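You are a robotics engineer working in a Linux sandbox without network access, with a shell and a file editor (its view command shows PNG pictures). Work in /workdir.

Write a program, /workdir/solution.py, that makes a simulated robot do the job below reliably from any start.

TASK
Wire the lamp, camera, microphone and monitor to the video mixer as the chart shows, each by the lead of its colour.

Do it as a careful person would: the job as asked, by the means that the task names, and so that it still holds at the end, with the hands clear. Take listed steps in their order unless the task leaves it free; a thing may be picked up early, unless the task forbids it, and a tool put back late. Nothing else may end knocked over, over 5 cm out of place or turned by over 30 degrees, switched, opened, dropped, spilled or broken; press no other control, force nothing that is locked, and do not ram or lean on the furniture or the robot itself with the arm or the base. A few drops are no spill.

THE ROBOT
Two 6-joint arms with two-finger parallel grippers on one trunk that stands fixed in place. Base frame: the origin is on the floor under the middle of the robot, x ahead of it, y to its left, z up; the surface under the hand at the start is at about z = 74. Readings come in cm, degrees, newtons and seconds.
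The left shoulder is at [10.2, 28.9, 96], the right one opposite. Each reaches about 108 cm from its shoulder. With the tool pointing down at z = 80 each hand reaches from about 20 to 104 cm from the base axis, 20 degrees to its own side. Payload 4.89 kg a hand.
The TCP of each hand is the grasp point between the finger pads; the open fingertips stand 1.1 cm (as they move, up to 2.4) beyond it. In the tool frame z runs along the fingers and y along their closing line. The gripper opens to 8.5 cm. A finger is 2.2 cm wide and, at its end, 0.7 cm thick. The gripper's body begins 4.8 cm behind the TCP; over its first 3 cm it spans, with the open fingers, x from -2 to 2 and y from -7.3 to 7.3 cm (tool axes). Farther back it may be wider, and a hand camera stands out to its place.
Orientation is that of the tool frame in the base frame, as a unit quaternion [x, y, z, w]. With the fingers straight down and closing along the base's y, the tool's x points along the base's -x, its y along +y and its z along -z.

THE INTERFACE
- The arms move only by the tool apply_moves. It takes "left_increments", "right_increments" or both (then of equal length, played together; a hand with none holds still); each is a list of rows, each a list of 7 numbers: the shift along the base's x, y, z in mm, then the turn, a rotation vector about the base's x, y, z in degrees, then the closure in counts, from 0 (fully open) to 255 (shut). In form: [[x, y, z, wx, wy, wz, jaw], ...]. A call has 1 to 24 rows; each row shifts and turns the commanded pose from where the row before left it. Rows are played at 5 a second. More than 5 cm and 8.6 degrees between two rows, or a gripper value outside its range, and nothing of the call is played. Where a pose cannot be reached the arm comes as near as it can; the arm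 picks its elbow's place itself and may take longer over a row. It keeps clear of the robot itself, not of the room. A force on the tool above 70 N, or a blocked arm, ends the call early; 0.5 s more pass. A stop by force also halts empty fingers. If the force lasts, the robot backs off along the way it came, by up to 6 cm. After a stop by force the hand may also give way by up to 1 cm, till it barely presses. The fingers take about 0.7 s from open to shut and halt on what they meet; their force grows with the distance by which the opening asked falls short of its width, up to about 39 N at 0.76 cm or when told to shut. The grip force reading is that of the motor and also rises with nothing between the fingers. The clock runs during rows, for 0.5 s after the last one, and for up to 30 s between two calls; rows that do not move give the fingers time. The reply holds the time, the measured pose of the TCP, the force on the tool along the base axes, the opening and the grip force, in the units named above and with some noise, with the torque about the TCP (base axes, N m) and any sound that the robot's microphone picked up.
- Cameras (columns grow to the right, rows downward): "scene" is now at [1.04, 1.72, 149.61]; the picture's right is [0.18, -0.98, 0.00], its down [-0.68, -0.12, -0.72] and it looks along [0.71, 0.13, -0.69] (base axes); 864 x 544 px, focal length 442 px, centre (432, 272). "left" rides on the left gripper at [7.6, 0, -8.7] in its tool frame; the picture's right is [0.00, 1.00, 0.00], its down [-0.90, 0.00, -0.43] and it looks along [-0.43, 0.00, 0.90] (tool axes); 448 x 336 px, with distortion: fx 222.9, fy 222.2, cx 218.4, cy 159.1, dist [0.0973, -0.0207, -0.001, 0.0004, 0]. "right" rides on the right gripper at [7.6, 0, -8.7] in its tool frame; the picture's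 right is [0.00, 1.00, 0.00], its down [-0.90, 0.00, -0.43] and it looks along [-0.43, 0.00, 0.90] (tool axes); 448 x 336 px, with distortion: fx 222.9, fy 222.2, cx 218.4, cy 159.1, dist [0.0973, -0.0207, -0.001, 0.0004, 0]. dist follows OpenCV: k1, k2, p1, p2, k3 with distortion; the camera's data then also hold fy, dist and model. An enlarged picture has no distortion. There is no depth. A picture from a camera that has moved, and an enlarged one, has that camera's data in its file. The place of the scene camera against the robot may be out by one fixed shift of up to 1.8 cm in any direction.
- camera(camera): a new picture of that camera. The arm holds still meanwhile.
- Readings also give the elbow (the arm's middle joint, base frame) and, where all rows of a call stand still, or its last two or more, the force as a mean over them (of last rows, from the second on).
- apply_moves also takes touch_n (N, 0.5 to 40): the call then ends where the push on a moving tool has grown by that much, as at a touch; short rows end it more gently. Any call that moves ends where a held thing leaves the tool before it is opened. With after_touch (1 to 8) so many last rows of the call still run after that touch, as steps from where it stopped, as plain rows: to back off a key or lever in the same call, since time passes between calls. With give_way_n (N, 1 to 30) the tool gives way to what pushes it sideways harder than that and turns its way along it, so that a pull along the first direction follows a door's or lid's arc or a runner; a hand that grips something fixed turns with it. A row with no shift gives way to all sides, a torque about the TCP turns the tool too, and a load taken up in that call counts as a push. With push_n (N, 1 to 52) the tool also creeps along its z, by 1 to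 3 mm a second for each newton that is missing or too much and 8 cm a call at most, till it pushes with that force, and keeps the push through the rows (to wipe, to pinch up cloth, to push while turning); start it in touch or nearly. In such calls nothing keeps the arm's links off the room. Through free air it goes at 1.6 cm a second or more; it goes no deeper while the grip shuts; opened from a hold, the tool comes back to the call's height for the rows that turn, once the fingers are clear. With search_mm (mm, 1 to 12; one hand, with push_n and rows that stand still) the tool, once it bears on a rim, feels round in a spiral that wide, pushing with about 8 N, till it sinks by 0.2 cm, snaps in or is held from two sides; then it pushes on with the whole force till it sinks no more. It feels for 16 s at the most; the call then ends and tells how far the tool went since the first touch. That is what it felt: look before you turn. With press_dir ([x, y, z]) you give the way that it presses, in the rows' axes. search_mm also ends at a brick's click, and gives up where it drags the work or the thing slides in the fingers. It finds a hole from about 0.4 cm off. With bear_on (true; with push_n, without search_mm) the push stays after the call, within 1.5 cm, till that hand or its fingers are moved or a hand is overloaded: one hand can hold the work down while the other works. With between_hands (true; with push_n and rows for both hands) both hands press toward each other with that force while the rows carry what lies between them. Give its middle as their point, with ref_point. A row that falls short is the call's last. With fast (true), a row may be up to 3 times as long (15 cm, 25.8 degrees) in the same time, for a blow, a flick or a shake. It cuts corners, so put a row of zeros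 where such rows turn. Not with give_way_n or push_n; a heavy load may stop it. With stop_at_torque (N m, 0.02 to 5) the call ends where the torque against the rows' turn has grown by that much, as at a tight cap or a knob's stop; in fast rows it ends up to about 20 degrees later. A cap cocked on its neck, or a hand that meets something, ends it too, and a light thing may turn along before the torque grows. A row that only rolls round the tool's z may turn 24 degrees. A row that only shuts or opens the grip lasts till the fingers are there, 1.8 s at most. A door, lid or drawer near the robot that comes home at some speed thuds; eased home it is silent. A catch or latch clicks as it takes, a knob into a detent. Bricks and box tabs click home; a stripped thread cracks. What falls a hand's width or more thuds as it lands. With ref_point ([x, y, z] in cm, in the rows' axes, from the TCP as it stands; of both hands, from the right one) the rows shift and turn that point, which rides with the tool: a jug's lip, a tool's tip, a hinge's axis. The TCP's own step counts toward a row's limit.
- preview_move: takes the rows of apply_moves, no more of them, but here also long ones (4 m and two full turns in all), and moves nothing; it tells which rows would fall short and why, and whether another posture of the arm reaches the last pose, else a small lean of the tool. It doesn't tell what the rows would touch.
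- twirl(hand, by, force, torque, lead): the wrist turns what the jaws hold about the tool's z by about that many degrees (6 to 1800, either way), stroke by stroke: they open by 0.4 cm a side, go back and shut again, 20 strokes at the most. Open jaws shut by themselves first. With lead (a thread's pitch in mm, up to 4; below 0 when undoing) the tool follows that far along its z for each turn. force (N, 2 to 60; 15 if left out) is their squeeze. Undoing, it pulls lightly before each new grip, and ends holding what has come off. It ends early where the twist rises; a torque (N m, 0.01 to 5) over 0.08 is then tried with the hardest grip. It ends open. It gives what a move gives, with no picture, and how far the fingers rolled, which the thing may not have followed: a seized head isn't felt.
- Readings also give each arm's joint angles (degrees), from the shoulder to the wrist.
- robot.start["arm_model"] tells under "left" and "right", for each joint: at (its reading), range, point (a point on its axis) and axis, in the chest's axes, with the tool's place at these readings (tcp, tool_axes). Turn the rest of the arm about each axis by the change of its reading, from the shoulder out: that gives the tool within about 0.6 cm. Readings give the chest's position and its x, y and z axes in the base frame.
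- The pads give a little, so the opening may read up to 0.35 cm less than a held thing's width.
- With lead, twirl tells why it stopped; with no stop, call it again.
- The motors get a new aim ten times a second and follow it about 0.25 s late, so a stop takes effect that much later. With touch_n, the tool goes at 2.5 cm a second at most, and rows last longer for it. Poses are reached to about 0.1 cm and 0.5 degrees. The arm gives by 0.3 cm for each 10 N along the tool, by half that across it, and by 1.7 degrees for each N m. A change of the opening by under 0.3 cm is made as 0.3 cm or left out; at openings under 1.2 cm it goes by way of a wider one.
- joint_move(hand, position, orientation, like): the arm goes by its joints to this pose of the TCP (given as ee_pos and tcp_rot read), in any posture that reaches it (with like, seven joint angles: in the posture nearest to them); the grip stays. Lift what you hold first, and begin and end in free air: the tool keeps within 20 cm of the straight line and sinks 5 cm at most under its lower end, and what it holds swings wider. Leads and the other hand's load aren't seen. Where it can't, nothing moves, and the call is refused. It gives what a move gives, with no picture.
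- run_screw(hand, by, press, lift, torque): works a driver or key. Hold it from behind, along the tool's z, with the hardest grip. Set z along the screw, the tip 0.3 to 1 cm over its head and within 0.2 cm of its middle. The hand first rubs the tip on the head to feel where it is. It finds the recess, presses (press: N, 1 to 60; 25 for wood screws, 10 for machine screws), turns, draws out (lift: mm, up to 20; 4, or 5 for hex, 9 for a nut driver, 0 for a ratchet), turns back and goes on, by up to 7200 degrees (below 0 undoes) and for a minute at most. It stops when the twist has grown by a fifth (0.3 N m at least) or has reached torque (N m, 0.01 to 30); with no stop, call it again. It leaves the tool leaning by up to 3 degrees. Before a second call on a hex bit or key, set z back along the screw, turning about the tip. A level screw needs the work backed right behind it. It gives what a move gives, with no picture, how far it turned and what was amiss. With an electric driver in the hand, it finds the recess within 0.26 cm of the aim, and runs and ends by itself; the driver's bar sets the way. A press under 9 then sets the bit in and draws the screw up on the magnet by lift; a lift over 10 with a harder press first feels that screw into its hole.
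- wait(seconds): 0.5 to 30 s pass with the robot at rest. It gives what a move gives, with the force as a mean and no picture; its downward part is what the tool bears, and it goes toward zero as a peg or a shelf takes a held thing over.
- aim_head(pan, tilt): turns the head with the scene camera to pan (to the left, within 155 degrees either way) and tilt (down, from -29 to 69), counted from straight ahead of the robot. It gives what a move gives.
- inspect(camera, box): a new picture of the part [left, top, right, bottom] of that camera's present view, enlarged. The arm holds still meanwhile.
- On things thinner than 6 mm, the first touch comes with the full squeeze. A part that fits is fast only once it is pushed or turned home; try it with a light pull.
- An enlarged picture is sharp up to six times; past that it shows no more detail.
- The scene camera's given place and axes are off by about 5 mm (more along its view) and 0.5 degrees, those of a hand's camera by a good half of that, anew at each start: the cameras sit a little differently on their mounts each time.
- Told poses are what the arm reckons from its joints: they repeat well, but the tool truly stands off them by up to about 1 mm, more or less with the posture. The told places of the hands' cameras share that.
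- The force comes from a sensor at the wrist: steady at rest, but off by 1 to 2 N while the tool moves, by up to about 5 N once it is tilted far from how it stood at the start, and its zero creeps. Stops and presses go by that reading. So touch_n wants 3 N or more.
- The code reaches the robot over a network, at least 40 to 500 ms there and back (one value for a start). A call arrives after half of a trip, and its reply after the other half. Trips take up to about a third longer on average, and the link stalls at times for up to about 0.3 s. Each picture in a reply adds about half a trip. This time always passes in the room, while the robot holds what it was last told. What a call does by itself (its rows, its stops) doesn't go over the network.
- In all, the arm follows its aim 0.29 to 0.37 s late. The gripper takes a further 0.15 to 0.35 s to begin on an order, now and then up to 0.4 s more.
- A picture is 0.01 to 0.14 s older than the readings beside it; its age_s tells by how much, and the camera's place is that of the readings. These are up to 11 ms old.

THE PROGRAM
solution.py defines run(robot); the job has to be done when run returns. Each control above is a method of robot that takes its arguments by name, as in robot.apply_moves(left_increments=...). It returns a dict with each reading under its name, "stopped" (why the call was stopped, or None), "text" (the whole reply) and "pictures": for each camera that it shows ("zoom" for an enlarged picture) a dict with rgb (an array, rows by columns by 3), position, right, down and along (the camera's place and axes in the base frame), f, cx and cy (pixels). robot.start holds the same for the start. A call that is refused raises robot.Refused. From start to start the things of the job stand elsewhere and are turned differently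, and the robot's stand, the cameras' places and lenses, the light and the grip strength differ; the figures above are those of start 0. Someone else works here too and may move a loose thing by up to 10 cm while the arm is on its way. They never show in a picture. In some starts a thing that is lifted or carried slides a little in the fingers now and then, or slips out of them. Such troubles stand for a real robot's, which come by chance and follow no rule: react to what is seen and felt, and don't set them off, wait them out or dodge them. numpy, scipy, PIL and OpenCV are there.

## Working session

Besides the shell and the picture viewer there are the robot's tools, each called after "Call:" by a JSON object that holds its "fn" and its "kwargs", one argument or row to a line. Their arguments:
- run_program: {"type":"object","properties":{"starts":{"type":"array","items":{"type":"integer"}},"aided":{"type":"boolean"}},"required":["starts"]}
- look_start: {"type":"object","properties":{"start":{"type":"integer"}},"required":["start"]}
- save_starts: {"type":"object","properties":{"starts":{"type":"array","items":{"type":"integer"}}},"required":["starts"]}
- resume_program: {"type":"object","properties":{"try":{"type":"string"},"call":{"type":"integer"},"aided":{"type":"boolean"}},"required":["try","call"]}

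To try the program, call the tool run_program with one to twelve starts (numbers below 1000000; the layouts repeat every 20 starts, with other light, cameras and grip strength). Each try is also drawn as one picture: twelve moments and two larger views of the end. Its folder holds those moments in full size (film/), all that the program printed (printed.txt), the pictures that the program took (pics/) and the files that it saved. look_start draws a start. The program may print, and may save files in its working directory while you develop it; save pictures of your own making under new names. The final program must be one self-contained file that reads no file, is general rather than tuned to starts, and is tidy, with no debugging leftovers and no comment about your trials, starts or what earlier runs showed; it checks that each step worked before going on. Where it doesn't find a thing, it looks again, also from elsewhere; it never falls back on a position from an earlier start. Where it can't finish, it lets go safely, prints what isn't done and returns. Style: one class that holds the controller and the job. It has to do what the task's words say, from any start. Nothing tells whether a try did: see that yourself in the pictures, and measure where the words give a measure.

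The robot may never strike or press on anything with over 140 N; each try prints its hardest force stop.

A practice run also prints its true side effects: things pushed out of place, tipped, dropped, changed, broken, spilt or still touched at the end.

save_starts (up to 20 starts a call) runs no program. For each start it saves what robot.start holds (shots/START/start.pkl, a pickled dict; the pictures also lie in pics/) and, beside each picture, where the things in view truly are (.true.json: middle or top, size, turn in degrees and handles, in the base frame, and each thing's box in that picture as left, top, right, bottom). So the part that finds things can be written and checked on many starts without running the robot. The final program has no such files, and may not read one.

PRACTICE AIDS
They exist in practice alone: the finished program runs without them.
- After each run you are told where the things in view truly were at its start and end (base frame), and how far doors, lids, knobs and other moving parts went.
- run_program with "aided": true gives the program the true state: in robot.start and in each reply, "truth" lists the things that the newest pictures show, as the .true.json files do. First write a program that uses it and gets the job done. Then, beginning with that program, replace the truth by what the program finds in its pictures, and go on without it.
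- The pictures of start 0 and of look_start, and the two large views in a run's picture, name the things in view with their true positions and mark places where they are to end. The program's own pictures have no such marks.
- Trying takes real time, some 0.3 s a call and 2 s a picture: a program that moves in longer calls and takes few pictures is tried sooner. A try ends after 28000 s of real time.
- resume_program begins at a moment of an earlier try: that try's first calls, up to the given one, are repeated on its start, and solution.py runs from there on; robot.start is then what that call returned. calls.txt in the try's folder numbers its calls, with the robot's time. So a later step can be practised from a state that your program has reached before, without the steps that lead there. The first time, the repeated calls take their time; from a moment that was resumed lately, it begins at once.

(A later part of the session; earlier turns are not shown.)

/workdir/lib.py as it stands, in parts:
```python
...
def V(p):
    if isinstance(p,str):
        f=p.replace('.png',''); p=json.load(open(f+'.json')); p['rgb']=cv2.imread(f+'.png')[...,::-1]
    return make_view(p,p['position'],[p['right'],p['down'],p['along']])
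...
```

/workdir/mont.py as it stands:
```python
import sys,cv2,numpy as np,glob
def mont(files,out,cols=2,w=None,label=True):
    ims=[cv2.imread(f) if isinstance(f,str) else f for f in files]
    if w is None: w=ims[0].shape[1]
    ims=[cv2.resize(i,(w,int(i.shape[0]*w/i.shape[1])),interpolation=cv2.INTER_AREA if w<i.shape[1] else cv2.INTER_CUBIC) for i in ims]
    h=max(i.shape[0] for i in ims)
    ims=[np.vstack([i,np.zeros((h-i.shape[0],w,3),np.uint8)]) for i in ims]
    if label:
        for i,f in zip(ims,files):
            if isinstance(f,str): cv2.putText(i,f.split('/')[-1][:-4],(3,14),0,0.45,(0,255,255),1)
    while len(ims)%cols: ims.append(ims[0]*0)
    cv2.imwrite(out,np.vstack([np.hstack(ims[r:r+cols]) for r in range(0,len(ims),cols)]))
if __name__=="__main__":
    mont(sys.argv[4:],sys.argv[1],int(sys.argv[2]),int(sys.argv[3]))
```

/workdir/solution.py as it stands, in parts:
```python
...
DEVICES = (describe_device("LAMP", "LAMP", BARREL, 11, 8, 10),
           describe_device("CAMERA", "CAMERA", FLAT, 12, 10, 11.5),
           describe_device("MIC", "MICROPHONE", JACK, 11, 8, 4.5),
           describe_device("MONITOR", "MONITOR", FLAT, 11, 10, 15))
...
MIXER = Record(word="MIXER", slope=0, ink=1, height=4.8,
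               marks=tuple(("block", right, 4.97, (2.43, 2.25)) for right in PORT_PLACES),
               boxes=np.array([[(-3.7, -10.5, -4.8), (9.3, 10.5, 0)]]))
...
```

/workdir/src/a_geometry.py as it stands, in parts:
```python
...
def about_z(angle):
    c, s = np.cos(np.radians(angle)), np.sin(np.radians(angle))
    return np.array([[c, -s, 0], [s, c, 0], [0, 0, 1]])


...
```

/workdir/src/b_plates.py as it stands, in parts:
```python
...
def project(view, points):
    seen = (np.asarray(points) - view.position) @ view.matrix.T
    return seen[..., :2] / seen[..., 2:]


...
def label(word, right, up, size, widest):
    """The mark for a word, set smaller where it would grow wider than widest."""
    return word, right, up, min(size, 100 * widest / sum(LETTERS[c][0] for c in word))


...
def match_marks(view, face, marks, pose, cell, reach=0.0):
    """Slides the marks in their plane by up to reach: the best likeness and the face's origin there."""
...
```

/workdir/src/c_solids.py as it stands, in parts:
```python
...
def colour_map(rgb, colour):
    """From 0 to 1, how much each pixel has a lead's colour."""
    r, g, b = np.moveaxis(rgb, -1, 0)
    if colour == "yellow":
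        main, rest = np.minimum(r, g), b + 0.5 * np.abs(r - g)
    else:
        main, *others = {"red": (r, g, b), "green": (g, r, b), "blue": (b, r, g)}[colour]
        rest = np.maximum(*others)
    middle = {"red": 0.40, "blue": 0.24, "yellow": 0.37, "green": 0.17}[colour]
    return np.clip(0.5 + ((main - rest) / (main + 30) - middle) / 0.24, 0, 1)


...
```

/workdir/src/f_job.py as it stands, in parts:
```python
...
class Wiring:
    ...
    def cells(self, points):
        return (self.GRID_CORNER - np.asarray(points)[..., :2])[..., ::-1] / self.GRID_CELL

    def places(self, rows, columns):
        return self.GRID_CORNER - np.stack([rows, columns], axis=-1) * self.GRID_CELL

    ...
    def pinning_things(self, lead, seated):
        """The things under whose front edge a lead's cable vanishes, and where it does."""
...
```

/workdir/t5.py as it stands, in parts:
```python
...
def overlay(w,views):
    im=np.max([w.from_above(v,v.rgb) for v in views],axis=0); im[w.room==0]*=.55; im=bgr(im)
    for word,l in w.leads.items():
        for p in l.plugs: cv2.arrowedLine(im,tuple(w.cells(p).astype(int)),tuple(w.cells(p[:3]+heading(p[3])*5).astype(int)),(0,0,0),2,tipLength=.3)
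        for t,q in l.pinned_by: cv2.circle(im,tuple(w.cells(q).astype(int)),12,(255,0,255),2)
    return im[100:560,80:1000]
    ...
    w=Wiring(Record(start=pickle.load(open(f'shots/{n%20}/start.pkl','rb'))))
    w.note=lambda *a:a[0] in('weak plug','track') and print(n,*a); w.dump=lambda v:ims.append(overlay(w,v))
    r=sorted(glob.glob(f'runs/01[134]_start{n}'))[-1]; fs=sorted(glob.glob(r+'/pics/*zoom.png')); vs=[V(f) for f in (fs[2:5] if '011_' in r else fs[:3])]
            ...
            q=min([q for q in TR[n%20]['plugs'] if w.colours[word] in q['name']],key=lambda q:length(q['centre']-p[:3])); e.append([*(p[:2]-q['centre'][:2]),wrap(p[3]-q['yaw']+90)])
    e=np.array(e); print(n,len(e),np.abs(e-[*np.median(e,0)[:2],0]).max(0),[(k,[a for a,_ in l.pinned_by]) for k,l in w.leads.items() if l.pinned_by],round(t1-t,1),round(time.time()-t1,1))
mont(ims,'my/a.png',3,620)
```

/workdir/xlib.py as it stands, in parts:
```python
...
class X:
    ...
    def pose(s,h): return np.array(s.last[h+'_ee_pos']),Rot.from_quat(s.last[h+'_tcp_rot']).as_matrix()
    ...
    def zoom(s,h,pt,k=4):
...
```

```bash
cd /workdir; cat src/f_job.py
```

```text
# ---------------------------------------------------------------- the job

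class Wiring:
    """Looks at the table, does the next thing that is needed, and looks again, till all is plugged in."""

    GRID_CORNER, GRID_CELL, GRID_SIZE = np.array([110.0, 75.0]), 0.125, (1120, 640)
    LEAD_SPAN = 29.0

    def __init__(self, robot):
        self.robot = robot
        self.reading = robot.start
        self.table = 74.0
        self.aim, self.commanded, self.opening, self.cameras, self.mounts = {}, {}, {}, {}, {}
        for hand in SIDES:
            position, axes = self.commanded[hand] = self.measured(hand)
            picture = robot.start["pictures"][hand]
            self.cameras[hand] = make_view(picture, (picture["position"] - position) @ axes, told_axes(picture) @ axes)
            self.mounts[hand] = np.eye(3), np.zeros(3)
            self.aim[hand] = np.array([*position, 0, 0, 0])
            self.opening[hand] = FULL_OPENING
        picture = robot.start["pictures"]["scene"]
        self.cameras["scene"] = make_view(picture, picture["position"], told_axes(picture))
        self.scene_error = np.zeros(6)
        self.things = {thing.word: thing for thing in (CHART, MIXER, *DEVICES)}
        self.marks = {word: thing.marks for word, thing in self.things.items()}
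        self.poses, self.colours, self.ports = {}, {}, {}
        self.leads, self.room = {}, None
        self.held = dict.fromkeys(SIDES)
        self.home = set()
        self.setbacks = {}
        self.sounds = []
        self.dice = np.random.default_rng(0)

    # ------------------------------------------------------------ moving

    def measured(self, hand):
        return (np.array(self.reading[hand + "_ee_pos"], float),
                Rotation.from_quat(self.reading[hand + "_tcp_rot"]).as_matrix())

    def force(self, hand):
        return np.array(self.reading[hand + "_force"], float)

    def move(self, hand, *poses, pace=4.0, rest=0, **options):
        """Takes the hand through the poses; False if a touch ended the move."""
        path = list(stepped([self.aim[hand], *poses], pace, 7.5))
        path += [path[-1] if path else self.aim[hand]] * rest
        for first in range(0, len(path), 24):
            part, rows = [self.aim[hand], *path[first:first + 24]], []
            position, axes = self.commanded[hand]
            for pose in part[1:]:
                turn = Rotation.from_matrix(tool_axes(pose) @ axes.T).as_rotvec(degrees=True)
                turn *= min(1, 8.5 / (length(turn) + 1e-9))
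                shift = (pose[:3] - position) * min(1, 4.9 / (length(pose[:3] - position) + 1e-9))
                rows.append([*(shift * 10).tolist(), *turn.tolist(), jaw_counts(self.opening[hand])])
                position, axes = position + shift, Rotation.from_rotvec(turn, degrees=True).as_matrix() @ axes
            self.reading = self.robot.apply_moves(**{hand + "_increments": rows}, **options)
            self.sounds += [line for line in self.reading["text"].splitlines() if line.startswith("heard")]
            self.aim[hand], self.commanded[hand] = part[-1], (position, axes)
            stopped = self.reading["stopped"]
            reached, reached_axes = self.measured(hand)
            if stopped or length(reached - position) > 1.5:
                nearest = min(stepped(part, 0.05, 0.5), key=lambda p: length(p[:3] - reached)
                              + 5 * np.linalg.norm(tool_axes(p) - reached_axes))
                if stopped:
                    self.aim[hand], self.commanded[hand] = nearest, (nearest[:3], tool_axes(nearest))
                    if "measured" in stopped:
                        self.commanded[hand] = reached, reached_axes
                    elif "as was asked" in stopped:
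                        return False
                raise RuntimeError(f"the {hand} hand did not get there: {stopped}")
        return True

    def set_jaw(self, hand, opening):
        self.opening[hand] = opening
        self.move(hand, rest=2)
        return self.reading[hand + "_grip_width"]

    def clearance(self, hand, poses, opening, others=None, enough=-np.inf):
        """The least gap between the arm and anything else on the way through the poses."""
        least, last_roll = np.inf, None
        for pose in stepped(poses, 2.5, 12) if len(poses) > 1 else poses:
            arm = arm_balls(hand, pose, round(opening))
            if arm is None or abs(arm[1]) > 173 or (last_roll is not None and abs(arm[1] - last_roll) > 90):
                return -np.inf
            balls, last_roll = arm
            least = min(least, np.min(balls[:, 2] - balls[:, 3]) - self.table,
                        *(box_gap(balls, at, self.things[word].boxes) for word, at in self.poses.items()),
                        np.inf if others is None else ball_gap(balls, others) - 1.5)
            if least < enough:
                break
        return least

    def route(self, hand, start, goal, opening, heights=(0, 16, 25), others=None):
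        """Poses that lead clear of everything from start to goal, or None."""
        need = min(2.0, *(self.clearance(hand, [pose], opening, others) - 0.15 for pose in (start, goal)))
        if need == -np.inf:
            return None
        ways = []
        for height, first, second, turned in product(heights, (0, 5, 11), (0, 5, 11), (None, 0, 1)):
            a, b = (shifted(pose, (-back, 0, max(0, self.table + height - pose[2])))
                    for pose, back in ((start, first), (goal, second)))
            corner = [] if turned is None else [np.concatenate([(a, b)[turned][:3], (b, a)[turned][3:]])]
            way = np.array([start, a, *corner, b, goal])
            way = way[np.append(True, length(np.diff(way, axis=0)) > 1e-6)]
            ways.append((length(np.diff(way[:, :3], axis=0)).sum() + len(corner), len(ways), list(way)))
        return next((way[1:] for _, _, way in sorted(ways)
                     if self.clearance(hand, way, opening, others, need) >= need), None)

    def travel(self, hand, goal, opening=None, others=None, heights=(14, 20, 26)):
        """Takes an empty hand to goal, over the leads and around the things."""
        opening = self.opening[hand] if opening is None else opening
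        way = self.route(hand, self.aim[hand], goal, max(opening, self.opening[hand]), heights, others)
        if way is None:
            raise RuntimeError(f"no clear way for the {hand} hand")
        self.opening[hand] = opening
        self.move(hand, *way, rest=1)

    def park(self, *hands):
        for hand in hands or SIDES:
            if length(self.aim[hand] - PARKED[hand]) > 0.1:
                self.travel(hand, PARKED[hand], heights=(20, 26))

    # ------------------------------------------------------------ looking

    def look(self, camera, point, span):
        """An enlarged view of about span across at point; a hand's view also holds itself in the tool frame."""
        lens = self.cameras[camera]
        if camera in SIDES:
            point = (point - self.aim[camera][:3]) @ tool_axes(self.aim[camera])
        size = np.array(lens.white.shape[::-1])
        half = size / 2 * np.clip(span * lens.f / ((point - lens.position) @ lens.axes[2]) / size[0], 1 / 6, 0.95)
        middle = np.clip(project(lens, point), half, size - half)
        box = [int(round(v)) for v in (*(middle - half), *(middle + half))]
        picture = self.robot.inspect(camera=camera, box=box)["pictures"]["zoom"]
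        if camera == "scene":
            turn = Rotation.from_rotvec(self.scene_error[3:], degrees=True).as_matrix()
            return make_view(picture, picture["position"] + self.scene_error[:3], told_axes(picture) @ turn)
        turn, shift = self.mounts[camera]
        axes = told_axes(picture).T @ lens.axes
        place = (lens.position - shift) @ turn
        view = make_view(picture, picture["position"] + axes @ (place - lens.position), lens.axes @ turn @ axes.T)
        view.tool = picture["position"] - axes @ lens.position, axes
        return view

    def search(self, word, views, xs, ys):
        """Looks for a thing around the given places in scene views."""
        thing = self.things[word]
        yaws = range(-30, 31, 10) if thing.slope == 90 else range(-25, 26, 5)
        guesses = [np.array([x, y, self.table + thing.height, yaw]) for x, y, yaw in product(xs, ys, yaws)]

        def before_chart(place):
            chart = self.poses["CHART"]
            ahead, aside, _ = (place - chart[:3]) @ about_z(chart[3])
            return ahead < -10 or abs(aside) > 24

        pose, likeness = find_face(views, thing, thing.marks, guesses, thing.cell, 9,
                                   lambda place: thing is CHART or before_chart(place))
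        self.note('search', word, pose, likeness)  #DEV
        if likeness > (0.8 if thing is MIXER else 0.64):
            self.poses[word] = pose
            return True
        return False

    def find_things(self):
        """Finds the chart, the mixer and the devices with the scene camera, turning the head if need be."""
        for pan in (None, 0, 25, -25):
            if pan is not None:
                self.robot.aim_head(pan=pan, tilt=42)
                picture = self.robot.camera(camera="scene")["pictures"]["scene"]
                self.cameras["scene"] = make_view(picture, picture["position"], told_axes(picture))
            aside = pan or 0
            if not self.colours:
                view = self.look("scene", np.array([100, 3 + aside, self.table + 18]), 75)
                if self.search("CHART", [view], range(88, 121, 8), range(aside - 21, aside + 28, 16)):
                    self.read_chart(view)
            if self.colours:
                views = [self.look("scene", np.array([80, y + aside, self.table + 4]), 58) for y in (35, 6, -22)]
                for word in self.things.keys() - self.poses.keys():
                    self.search(word, views, range(66, 97, 6), range(aside - 34, aside + 48, 16))
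                if len(self.poses) == len(self.things):
                    return
        raise RuntimeError("not found: " + ", ".join(sorted(self.things.keys() - self.poses.keys()) or ["CHART"]))

    def read_words(self, view, word, mark, words, places, cell):
        """Which of the places on a face bears each word, or None if one is illegible."""
        likeness = np.array([[match_marks(view, self.things[word], (mark(w, place),), self.poses[word], cell,
                                          4 * cell)[0] for place in places] for w in words])
        rows, columns = linear_sum_assignment(-likeness)
        self.note('words', word, columns, likeness[rows, columns])  #DEV
        return [places[k] for k in columns] if likeness[rows, columns].min() > 0.5 else None

    def read_chart(self, view):
        """Takes each device's colour from the line that leaves its box on the chart."""
        pose = self.poses["CHART"]
        places = self.read_words(view, "CHART", lambda word, place: label(word, place, 0.0, 2.3, 7.3),
                                 [device.title for device in DEVICES], CHART_PLACES, 0.13)
        right, up = face_axes(CHART, pose)
        colours = []
        for place in places or ():
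            patch = rectify(view, view.rgb, pose[:3] + right * (place - 1) - up * 2.8, right, -up, (20, 15), 0.1)
            colours.append(max(COLOURS, key=lambda colour: colour_map(patch, colour).sum()))
        if len(set(colours)) == len(DEVICES):
            self.colours = {device.word: colour for device, colour in zip(DEVICES, colours)}

    def hands_for(self, place):
        return sorted(SIDES, key=lambda hand: -SIDES[hand] * (place[1] - 2))

    def calibrate_hand(self, hand):
        """Learns how a hand's camera sits on its mount from the open pads, seen against the table."""
        for back, aside in ((22, 4), (22, 16), (25, 10)):
            place = self.poses["MIXER"][:3] + (-back, SIDES[hand] * aside, 10)
            self.travel(hand, np.array([*place, 0, -12, 0]), FULL_OPENING)
            view = self.look(hand, place, 14)
            position, axes = view.tool
            view.position, view.matrix = (view.position - position) @ axes, view.matrix @ axes
            turn, shift, score = fit_mount(view, self.reading[hand + "_grip_width"])
            self.note('mount', hand, shift, score)  #DEV
            if score > 0.2 and length(shift) < 1.2:
                self.mounts[hand] = turn, shift
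                return
        raise RuntimeError(f"the {hand} camera does not show the fingers clearly")

    def close_views(self, hand, word):
        """Views of a thing's printed face from an empty hand, each from another place."""
        pose = self.poses[word]
        if word == "MIXER":
            stands = (-7, 0, 13, 0, 15), (-12, 0, 12, 0, 32), (-3, 0, 15, 0, 0), (-8, 5, 14, -25, 20)
        else:
            stands = ((-6, 0, 7, 0, 20), (-6, 2, 8, -15, 20), (-6, -2, 8, 15, 20), (-7, 4, 9, -25, 20),
                      (-7, -4, 9, 25, 20), (-10, 0, 10, 0, 25), (-14, 0, 15, 0, 25))
        for *offset, turn, lean in stands:
            stand = np.array([*(pose[:3] + about_z(pose[3]) @ offset), pose[3] + turn, lean, 0])
            if self.clearance(hand, [stand], FULL_OPENING) > 2.5:
                self.travel(hand, stand, FULL_OPENING)
                yield self.look(hand, pose[:3], 26 if word == "MIXER" else 15)

    def sight(self, hand, word):
        """Measures a thing's pose from near by."""
        thing, marks = self.things[word], self.marks[word]
        for view in self.close_views(hand, word):
            guesses = [self.poses[word] + (0, 0, 0, turn) for turn in (0, -3, 3)]
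            pose, likeness = find_face([view], thing, marks, guesses, 0.13, 3.5)
            if pose is not None:
                pose, likeness = fit_face([view], thing, marks, pose, 0.06)
                self.note('sight', word, pose, pose - self.poses[word], likeness)  #DEV
            if likeness > (0.45 if thing is MIXER else 0.6):
                self.poses[word] = pose
                return
        raise RuntimeError(f"the {word} is not where it was seen")

    def read_mixer(self, hand):
        """Reads the names of the mixer's ports; the spacing of its print gives the table's height."""
        words = [device.word for device in DEVICES]
        for view in self.close_views(hand, "MIXER"):
            pose, likeness = find_face([view], MIXER, MIXER.marks, [self.poses["MIXER"]], MIXER.cell, 5)
            if likeness < 0.6:
                continue
            self.poses["MIXER"] = fit_face([view], MIXER, MIXER.marks, pose, 0.12, (1, 1, 1, 1))[0]
            places = self.read_words(view, "MIXER", port_label, words, PORT_PLACES, 0.07)
            if places:
                self.ports = dict(zip(words, places))
                marks = tuple(mark for device, place in zip(DEVICES, places)
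                              for mark in (port_label(device.word, place), socket_mark(device.plug, place)))
                pose, likeness = fit_face([view], MIXER, marks, self.poses["MIXER"], 0.06, (1, 1, 1, 1))
                self.note('mixer', pose, likeness)  #DEV
                if likeness > 0.6:
                    self.marks["MIXER"], self.poses["MIXER"], self.table = marks, pose, pose[2] - MIXER.height
                    return
        raise RuntimeError("the mixer's ports are not legible")

    def get_bearings(self):
        """Finds everything, calibrates the hands' cameras, and brings the scene camera in line with them."""
        self.park()
        self.find_things()
        eye = self.cameras["scene"].position
        rays = {word: unit(pose[:3] - eye) for word, pose in self.poses.items() if word != "CHART"}
        for hand in SIDES:
            self.calibrate_hand(hand)
            if not self.ports:
                self.read_mixer(hand)
            for device in sorted(DEVICES, key=lambda d: abs(self.poses[d.word][1])):
                if self.hands_for(self.poses[device.word])[0] == hand:
                    self.poses[device.word][2] = self.table + device.height
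                    self.sight(hand, device.word)
            self.park(hand)

        def misfit(error):
            turn = Rotation.from_rotvec(error[3:], degrees=True).as_matrix()
            misses = [unit(self.poses[word][:3] - eye - error[:3]) - ray @ turn for word, ray in rays.items()]
            return np.concatenate([np.ravel(misses) / 0.001, error[:3] / 1.2, error[3:] / 0.5])

        self.scene_error = least_squares(misfit, np.zeros(6)).x
        self.note('scene', self.scene_error, misfit(self.scene_error))  #DEV

    # ------------------------------------------------------------ surveying the leads

    def cells(self, points):
        return (self.GRID_CORNER - np.asarray(points)[..., :2])[..., ::-1] / self.GRID_CELL

    def places(self, rows, columns):
        return self.GRID_CORNER - np.stack([rows, columns], axis=-1) * self.GRID_CELL

    def from_above(self, view, image):
        corner = np.append(self.GRID_CORNER, self.table + 0.3)
        return rectify(view, image, corner, -heading(90), -heading(0), self.GRID_SIZE, self.GRID_CELL,
                       cv2.BORDER_CONSTANT)

    def socket(self, word, in_mixer):
        """The place of a lead's socket, and the direction into it."""
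        pose = self.poses["MIXER" if in_mixer else word]
        if in_mixer:
            return pose[:3] - heading(pose[3] + 90) * self.ports[word], -UP
        return pose[:3].copy(), heading(pose[3])

    def survey(self):
        """Updates where the things, the loose plugs and the cables are, and which plugs are still in."""
        self.park()
        row = np.array([self.poses[device.word] for device in DEVICES])
        views = [self.look("scene", np.array([row[:, 0].mean() - 7, y, self.table]), 68)
                 for y in (row[:, 1].max() - 10, row[:, 1].min() + 10)]
        for thing in (MIXER, *DEVICES):
            self.track(thing, views)
        wood = 0
        for view in views:
            r, g, b = np.moveaxis(view.rgb, -1, 0)
            warmth = (r - b) / (r + 30)
            wood = np.maximum(wood, self.from_above(view, np.float32((warmth > 0.2) & (warmth < 0.55) & (g > 0.6 * r)
                                                                     & (r > 0.5 * np.percentile(r, 80)))))
        tints = {word: [colour_map(view.rgb, colour) for view in views] for word, colour in self.colours.items()}
        self.leads = {word: Record(map=self.lead_map(views, tints[word])) for word in self.colours}
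        cables = np.max([lead.map for lead in self.leads.values()], axis=0)
        wood = cv2.morphologyEx(np.uint8(np.maximum(wood, cables) > 0.5), cv2.MORPH_CLOSE, np.ones((15, 15)))
        parts, _ = ndimage.label(cv2.morphologyEx(wood, cv2.MORPH_OPEN, np.ones((15, 15))))
        self.room = ndimage.distance_transform_edt(parts == 1 + np.argmax(np.bincount(parts.ravel(), minlength=2)[1:]))
        self.room *= self.GRID_CELL
        for word, lead in self.leads.items():
            lead.others = np.max([other.map for other in self.leads.values() if other is not lead], axis=0)
            seated = self.seated_plugs(word, views, tints[word])
            lead.plugs = self.loose_plugs(word, views, seated)
            lead.pinned_by = [] if len(seated) == 2 else self.pinning_things(lead, seated)
            self.note('lead', word, lead.plugs, lead.pinned_by)  #DEV
        self.dump(views)  #DEV

    def track(self, thing, views):
        """Follows a thing that has been pushed or moved."""
        pose, marks = self.poses[thing.word], self.marks[thing.word]
        likeness, place, view = max(((*match_marks(v, thing, marks, pose, 0.13, 1.0), v) for v in views),
                                    key=lambda found: found[0])
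        if likeness < 0.55:
            self.search(thing.word, views, pose[0] + np.array([-7, 0, 7]), pose[1] + np.array([-7, 7]))
        elif length(place - pose[:3]) > 0.3:
            self.poses[thing.word] = np.append(slide_to_height(view, place, pose[2]), pose[3])
        if likeness < 0.6 or length(place - pose[:3]) > 0.3: self.note('track', thing.word, likeness, self.poses[thing.word] - pose)  #DEV

    def lead_map(self, views, tints):
        """A colour as seen from above, without patches too broad to be a lead."""
        seen = np.max([self.from_above(view, tint) for view, tint in zip(views, tints)], axis=0)
        broad = cv2.erode(np.uint8(cv2.blur(seen, (5, 5)) > 0.25), cv2.getStructuringElement(cv2.MORPH_ELLIPSE, (31, 31)))
        return seen * (cv2.dilate(broad, np.ones((43, 43))) == 0)

    def seated_plugs(self, word, views, tints):
        """Checks that a lead's plugs still stand in their sockets; where those show in the view from above."""
        seated = []
        for in_mixer in (False, True):
            if (word, in_mixer) in self.home:
                place, inward = self.socket(word, in_mixer)
                body = place - np.outer(np.linspace(0.3, 2.7, 7), inward)
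                shown = 0
                for view, tint in zip(views, tints):
                    pixels = project(view, body)
                    if np.all(pixels > 0) and np.all(pixels < view.white.shape[::-1]):
                        shown = max(shown, sample(tint, pixels).mean())
                if shown < 0.7: self.note('seated?', word, in_mixer, shown)  #DEV
                if shown > 0.25:
                    seated.append(slide_to_height(views[0], body[3], self.table + 0.3))
                else:
                    self.home.discard((word, in_mixer))
        return seated

    def loose_plugs(self, word, views, seated):
        """The poses of a lead's plugs that lie on the table."""
        lead, kind, found = self.leads[word], self.things[word].plug, []
        bulk = cv2.GaussianBlur(lead.map, (0, 0), 0.6 / self.GRID_CELL)
        rows, columns = np.nonzero((bulk > 0.42) & (bulk == cv2.dilate(bulk, np.ones((21, 21)))))
        for k in np.argsort(-bulk[rows, columns])[:6 * (len(seated) < 2)]:
            place = np.append(self.places(rows[k], columns[k]), self.table + 0.3)
            if any(length(place - spot) < 2.5 for spot in seated) or self.depth_behind_fronts(place) > 6:
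                continue
            view = min(views, key=lambda v: length(project(v, place) - np.divide(v.white.shape[::-1], 2)))
            place = slide_to_height(view, place, self.table + BODY_THICKNESS / 2)
            view = cropped(view, place, 70)
            star = np.array([[place + heading(a) * r for r in (1.2, 1.6, 2.0, -1.2, -1.6, -2.0)] for a in range(0, 180, 10)])
            axis = 10 * np.argmax(sample(colour_map(view.rgb, self.colours[word]), project(view, star)).sum(axis=1))
            turns = range(0, 360, 45 if kind is FLAT else 180)
            fits = [fit_plug([view], self.colours[word], kind, [*place, axis + turn, 0], (0.2, 0.2, 0, 10, 0), (3, 1.5))
                    for turn in turns]
            pose, score = max(fits, key=lambda fit: fit[1] + 0.15 * self.tail_evidence(view, word, fit[0]))
            if score < 0.42: self.note('weak plug', word, pose, score)  #DEV
            if score > 0.27 and all(length(pose[:3] - other[:3]) > 1.1 for _, other in found):
                found.append((score, pose))
        return [pose for _, pose in sorted(found, key=lambda f: -f[0])[:2 - len(seated)]]

    def tail_evidence(self, view, word, plug):
        """How much more of the lead's colour there is at the cable's end of a plug than at its tip."""
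        ends = plug[:3] + np.outer((-2.2, -2.6, -3.0, 2.2, 2.6, 3.0), heading(plug[3]))
        tint = sample(colour_map(view.rgb, self.colours[word]), project(view, ends))
        return tint[:3].mean() - tint[3:].mean()

    def depth_behind_fronts(self, place):
        """How far a place lies behind the front of the thing that is nearest to it sideways."""
        thing = min((MIXER, *DEVICES), key=lambda t: abs(self.poses[t.word][1] - place[1]) - t.boxes[0, 1, 1])
        return place[0] - self.poses[thing.word][0] - thing.boxes[0, 0, 0]

    def pinning_things(self, lead, seated):
        """The things under whose front edge a lead's cable vanishes, and where it does."""
        own = np.uint8(lead.map > 0.35)
        bridged = cv2.dilate(own, np.ones((3, 3))) | (cv2.dilate(own, np.ones((17, 17)))
                                                      & cv2.dilate(np.uint8(lead.others > 0.35), np.ones((5, 5))))
        parts, _ = ndimage.label(bridged)
        ends = {int(ndimage.map_coordinates(parts, self.cells(end)[::-1, None], order=0)[0])
                for end in (*lead.plugs, *seated)}
        lead.cable = self.places(*np.nonzero(own & np.isin(parts, list(ends - {0}))))
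        if len(ends) == 1 and len(lead.plugs) + len(seated) == 2:
            return []
        pinning = []
        for thing in (MIXER, *DEVICES):
            pose, (low, high) = self.poses[thing.word], thing.boxes[0]
            depth, aside = ((lead.cable - pose[:2]) @ about_z(pose[3])[:2, :2] - (low[0], 0)).T
            at_edge = (np.abs(depth) < 0.45) & (np.abs(aside) < high[1] - 0.6)
            at_edge &= [all(length(point - spot[:2]) > 3 for spot in seated) for point in lead.cable]
            if at_edge.sum() >= 3:
                pinning.append((thing.word, lead.cable[at_edge].mean(axis=0)))
        return pinning
```

```bash
cd /workdir; python - <<'E'
import re
s=open('src/f_job.py').read()
s=s.replace('''        likeness = np.array([[match_marks(view, self.things[word], (mark(w, place),), self.poses[word], cell,
                                          4 * cell)[0] for place in places] for w in words])''','''        face = Record(slope=self.things[word].slope, ink=1)
        likeness = np.array([[match_marks(view, face, (mark(w, place),), self.poses[word], cell, 4 * cell)[0]
                              for place in places] for w in words])''')
open('src/f_job.py','w').write(s)
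s=open('t5.py').read()
s=s.replace("a[0] in('weak plug','track')","a[0] in('weak plug','track','words')")
open('t5.py','w').write(s)
E
timeout 550 python t5.py 2>&1 | tail -60
```

```text
200 words CHART [0 1 2 3] [0.82 0.92 0.88 0.91]
200 weak plug LAMP [ 91.52  40.35  74.6  318.01   0.  ] 0.22088845868315907
200 weak plug MIC [ 87.42  13.34  74.6  269.97   0.  ] 0.3126560166639018
200 8 [0.36 0.19 0.64] [('LAMP', ['CAMERA']), ('CAMERA', ['CAMERA'])] 5.0 2.7
201 words CHART [0 1 2 3] [0.76 0.88 0.9  0.91]
201 8 [0.39 0.37 0.68] [('CAMERA', ['MIXER', 'CAMERA'])] 4.9 1.8
202 words CHART [0 1 2 3] [0.8  0.9  0.86 0.88]
202 weak plug LAMP [ 63.91  62.38  74.6  266.41   0.  ] 0.18588133829836748
202 8 [0.32 0.11 0.46] [] 5.3 1.8
203 words CHART [0 1 2 3] [0.82 0.91 0.88 0.91]
203 weak plug CAMERA [ 74.96  19.11  74.6  292.08   0.  ] 0.1572528112414197
203 weak plug MONITOR [ 74.03 -23.48  74.6  282.93   0.  ] 0.16054549032545123
203 8 [0.4  0.22 0.48] [] 6.1 2.7
204 words CHART [0 1 2 3] [0.77 0.9  0.89 0.91]
204 weak plug MIC [77.01  3.12 74.6  78.8   0.  ] 0.18771627812604155
204 weak plug MONITOR [ 76.97 -14.23  74.6   79.79   0.  ] 0.2894692593223843
204 weak plug MONITOR [ 78.39 -32.5   74.6  314.16   0.  ] 0.16349415691948269
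204 7 [0.39 0.26 0.6 ] [('CAMERA', ['MIXER', 'CAMERA']), ('MIC', ['MIXER'])] 6.1 2.6
205 words CHART [0 1 2 3] [0.79 0.88 0.9  0.89]
205 weak plug CAMERA [ 77.03   7.47  74.6  351.83   0.  ] 0.12266749412756993
205 weak plug CAMERA [ 80.79   6.14  74.6  409.88   0.  ] 0.149149778562595
205 8 [0.24 0.26 0.54] [] 5.1 4.4
206 words CHART [0 1 2 3] [0.74 0.87 0.9  0.85]
206 weak plug LAMP [ 73.94  26.86  74.6  284.57   0.  ] 0.31065987848326226
206 weak plug LAMP [74.78 37.19 74.6  81.95  0.  ] 0.20536122232213427
206 weak plug CAMERA [ 74.72  12.76  74.6  469.85   0.  ] 0.2240833103659567
206 weak plug MONITOR [ 76.58 -26.27  74.6  292.92   0.  ] 0.17302127422945665
206 weak plug MONITOR [ 76.5  -26.28  74.6   73.1    0.  ] 0.19349655220096781
206 7 [0.31 0.41 0.32] [('MIC', ['MIXER'])] 4.7 3.5
207 words CHART [0 1 2 3] [0.85 0.92 0.87 0.89]
207 weak plug LAMP [ 77.31  28.53  74.6  306.27   0.  ] 0.19552796953797835
207 8 [0.39 0.41 1.  ] [('MIC', ['MIXER', 'MIC'])] 5.0 1.9
208 words CHART [0 1 2 3] [0.62 0.81 0.88 0.66]
208 8 [0.46 0.81 0.9 ] [('MIC', ['MIXER', 'MIC'])] 4.7 1.8
209 words CHART [0 1 2 3] [0.66 0.87 0.87 0.8 ]
209 weak plug LAMP [ 78.73  36.06  74.6  250.97   0.  ] 0.3143406053793965
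209 weak plug CAMERA [ 77.19  10.97  74.6  293.18   0.  ] 0.16628514162482227
209 weak plug CAMERA [ 75.31   8.67  74.6  243.17   0.  ] 0.24475528553637688
209 8 [0.3  0.91 0.6 ] [] 5.3 3.1
210 words CHART [0 1 2 3] [0.79 0.92 0.89 0.92]
210 weak plug MONITOR [ 75.44 -25.36  74.6  287.52   0.  ] 0.1500196325497667
210 8 [0.26 0.21 0.62] [('CAMERA', ['MIXER'])] 6.4 2.6
211 words CHART [0 1 2 3] [0.69 0.86 0.89 0.84]
211 weak plug LAMP [ 78.99  33.98  74.6  283.12   0.  ] 0.2732745275231332
211 weak plug MIC [ 78.72 -12.9   74.6   63.7    0.  ] 0.2926575144588896
211 weak plug MIC [ 76.15 -20.99  74.6  252.66   0.  ] 0.23759133826930579
211 weak plug MIC [81.78 -9.58 74.6  57.78  0.  ] 0.18964060077189085
211 8 [0.29 0.79 0.79] [] 6.4 2.5
```

View /workdir/my/a.png

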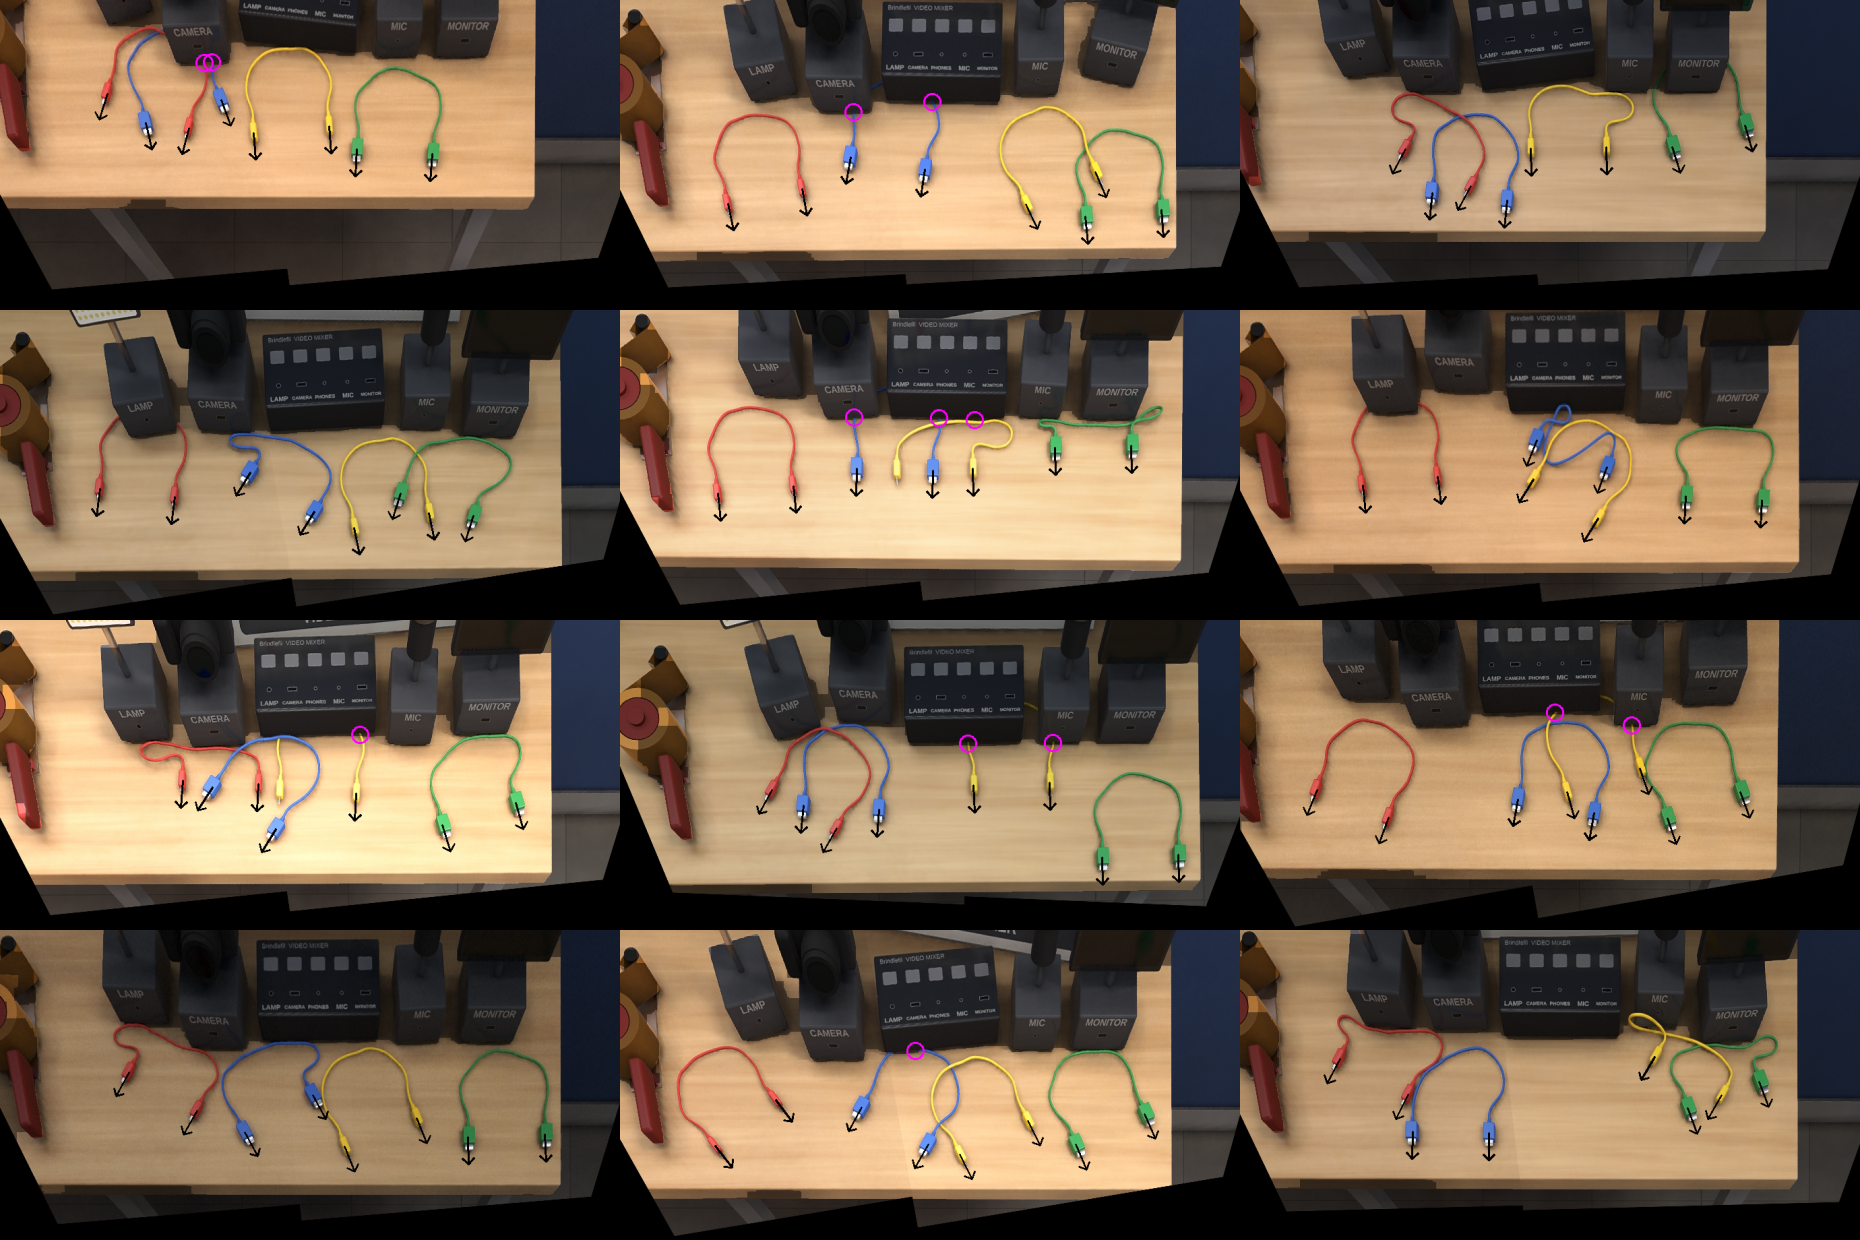

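```bash
cd /workdir; cat > t6.py <<'E'
from lib import *
TR=pickle.load(open('truth.pkl','rb'))
for n in (203,204,206,209,200):
    r=sorted(glob.glob(f'runs/01[134]_start{n}'))[-1]; fs=sorted(glob.glob(r+'/pics/*zoom.png')); vs=[V(f) for f in (fs[2:4] if '011_' in r else fs[:2])]
    for q in TR[n%20]['plugs']:
        if 'yellow' not in q['name']: continue
        v=vs[1]; p=project(v,q['centre']).astype(int)
        if p.min()<30: continue
        pa=v.rgb[p[1]-30:p[1]+30,p[0]-30:p[0]+30].reshape(-1,3)
        _,l,c=cv2.kmeans(pa,6,None,(3,30,.1),3,cv2.KMEANS_PP_CENTERS); k=np.argsort(-np.bincount(l.ravel()))
        print(n,[(*c[i].astype(int).tolist(),int((l==i).sum()),round(float(colour_map(c[i],'yellow')),2)) for i in k])
E
python t6.py
```

```text
203 [(192, 163, 123, 1743, 0.0), (172, 146, 106, 616, 0.0), (230, 204, 70, 560, 1.0), (128, 105, 72, 412, 0.0), (169, 139, 46, 259, 0.87), (251, 250, 247, 10, 0.0)]
203 [(203, 173, 134, 1739, 0.0), (233, 210, 77, 518, 1.0), (184, 157, 118, 516, 0.0), (156, 131, 95, 396, 0.0), (133, 109, 63, 235, 0.0), (187, 157, 56, 196, 0.87)]
204 [(241, 203, 154, 1725, 0.0), (249, 220, 175, 577, 0.0), (204, 165, 122, 501, 0.0), (253, 244, 134, 421, 0.57), (170, 136, 86, 269, 0.0), (233, 195, 77, 107, 0.79)]
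206 [(253, 212, 155, 1393, 0.0), (254, 232, 178, 934, 0.0), (227, 180, 127, 505, 0.0), (254, 251, 142, 477, 0.55), (190, 150, 93, 220, 0.0), (234, 188, 59, 71, 0.97)]
209 [(151, 124, 88, 1010, 0.0), (164, 136, 101, 888, 0.0), (197, 163, 46, 548, 1.0), (131, 105, 74, 478, 0.0), (98, 78, 53, 416, 0.0), (140, 108, 28, 260, 0.87)]
209 [(164, 135, 100, 1517, 0.0), (142, 115, 84, 782, 0.0), (204, 171, 54, 560, 1.0), (107, 86, 59, 495, 0.0), (150, 119, 38, 227, 0.8), (200, 199, 198, 19, 0.0)]
200 [(241, 189, 138, 1422, 0.0), (223, 173, 124, 960, 0.0), (194, 149, 99, 457, 0.0), (251, 217, 68, 385, 1.0), (167, 127, 76, 357, 0.0), (253, 250, 246, 19, 0.0)]
```

```bash
cd /workdir; python - <<'E'
s=open('src/c_solids.py').read()
s=s.replace("b + 0.5 * np.abs(r - g)","b + np.abs(r - g)")
s=s.replace('''    middle = {"red": 0.40, "blue": 0.24, "yellow": 0.37, "green": 0.17}[colour]
    return np.clip(0.5 + ((main - rest) / (main + 30) - middle) / 0.24, 0, 1)''','''    low, high = {"red": (0.28, 0.52), "blue": (0.12, 0.36), "yellow": (0.15, 0.34), "green": (0.05, 0.29)}[colour]
    return np.clip(((main - rest) / (main + 30) - low) / (high - low), 0, 1)''')
open('src/c_solids.py','w').write(s)

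s=open('src/f_job.py').read()
i=s.index('    def pinning_things')
s=s[:i]+'''    def pinning_things(self, lead, seated):
        """The things that stand on a lead: its cable vanishes on one side of a front foot and returns on the other."""
        own = np.uint8(lead.map > 0.35)
        bridged = cv2.dilate(own, np.ones((3, 3))) | (cv2.dilate(own, np.ones((17, 17)))
                                                      & cv2.dilate(np.uint8(lead.others > 0.35), np.ones((5, 5))))
        parts, _ = ndimage.label(bridged)
        pieces = {int(ndimage.map_coordinates(parts, self.cells(end)[::-1, None], order=0)[0])
                  for end in (*lead.plugs, *seated)} - {0}
        if len(pieces) < 2:
            return []
        cables = [self.places(*np.nonzero(own & (parts == piece))) for piece in pieces]
        lead.vanishing = np.array([cable[np.argmax(cable[:, 0])] for cable in cables])
        pinning = []
        for thing in (MIXER, *DEVICES):
            pose, (low, high) = self.poses[thing.word], thing.boxes[0]
            depth, aside = ((lead.vanishing - pose[:2]) @ about_z(pose[3])[:2, :2] - (low[0], 0)).T
            if depth.max() > -0.8 and any(aside.min() < side * (high[1] - 1.2) < aside.max() for side in (-1, 1)):
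                pinning.append(thing.word)
        return pinning if min(map(self.depth_behind_fronts, lead.vanishing)) > -3 else []
'''
open('src/f_job.py','w').write(s)
s=open('t5.py').read()
s=s.replace("for t,q in l.pinned_by: cv2","for q in (l.vanishing if l.pinned_by else ()): cv2").replace("[a for a,_ in l.pinned_by]","l.pinned_by").replace("('weak plug','track','words')","('track',)")
open('t5.py','w').write(s)
E
timeout 550 python t5.py 2>&1 | tail -60
```

```text
200 8 [0.37 0.19 0.67] [('LAMP', ['CAMERA']), ('CAMERA', ['CAMERA'])] 8.0 5.0
201 8 [0.39 0.37 0.68] [('CAMERA', ['MIXER', 'CAMERA'])] 8.6 2.9
202 8 [0.32 0.11 0.46] [('MONITOR', ['MONITOR'])] 8.7 4.7
203 8 [0.4  0.22 0.48] [('LAMP', ['LAMP'])] 8.7 4.3
204 8 [0.43 0.29 0.6 ] [('CAMERA', ['MIXER', 'CAMERA'])] 9.5 6.0
205 8 [0.24 0.26 0.54] [('LAMP', ['LAMP'])] 8.4 4.9
206 8 [0.33 0.42 0.51] [] 9.5 5.4
207 8 [0.39 0.41 1.13] [('MIC', ['MIXER', 'MIC'])] 9.5 3.2
208 8 [0.47 0.81 0.9 ] [('MIC', ['MIXER', 'MIC'])] 7.8 3.0
209 8 [0.3 0.9 0.6] [] 8.1 5.3
210 8 [0.26 0.21 0.62] [] 8.1 4.2
211 8 [0.31 0.79 0.79] [] 9.2 3.8
```

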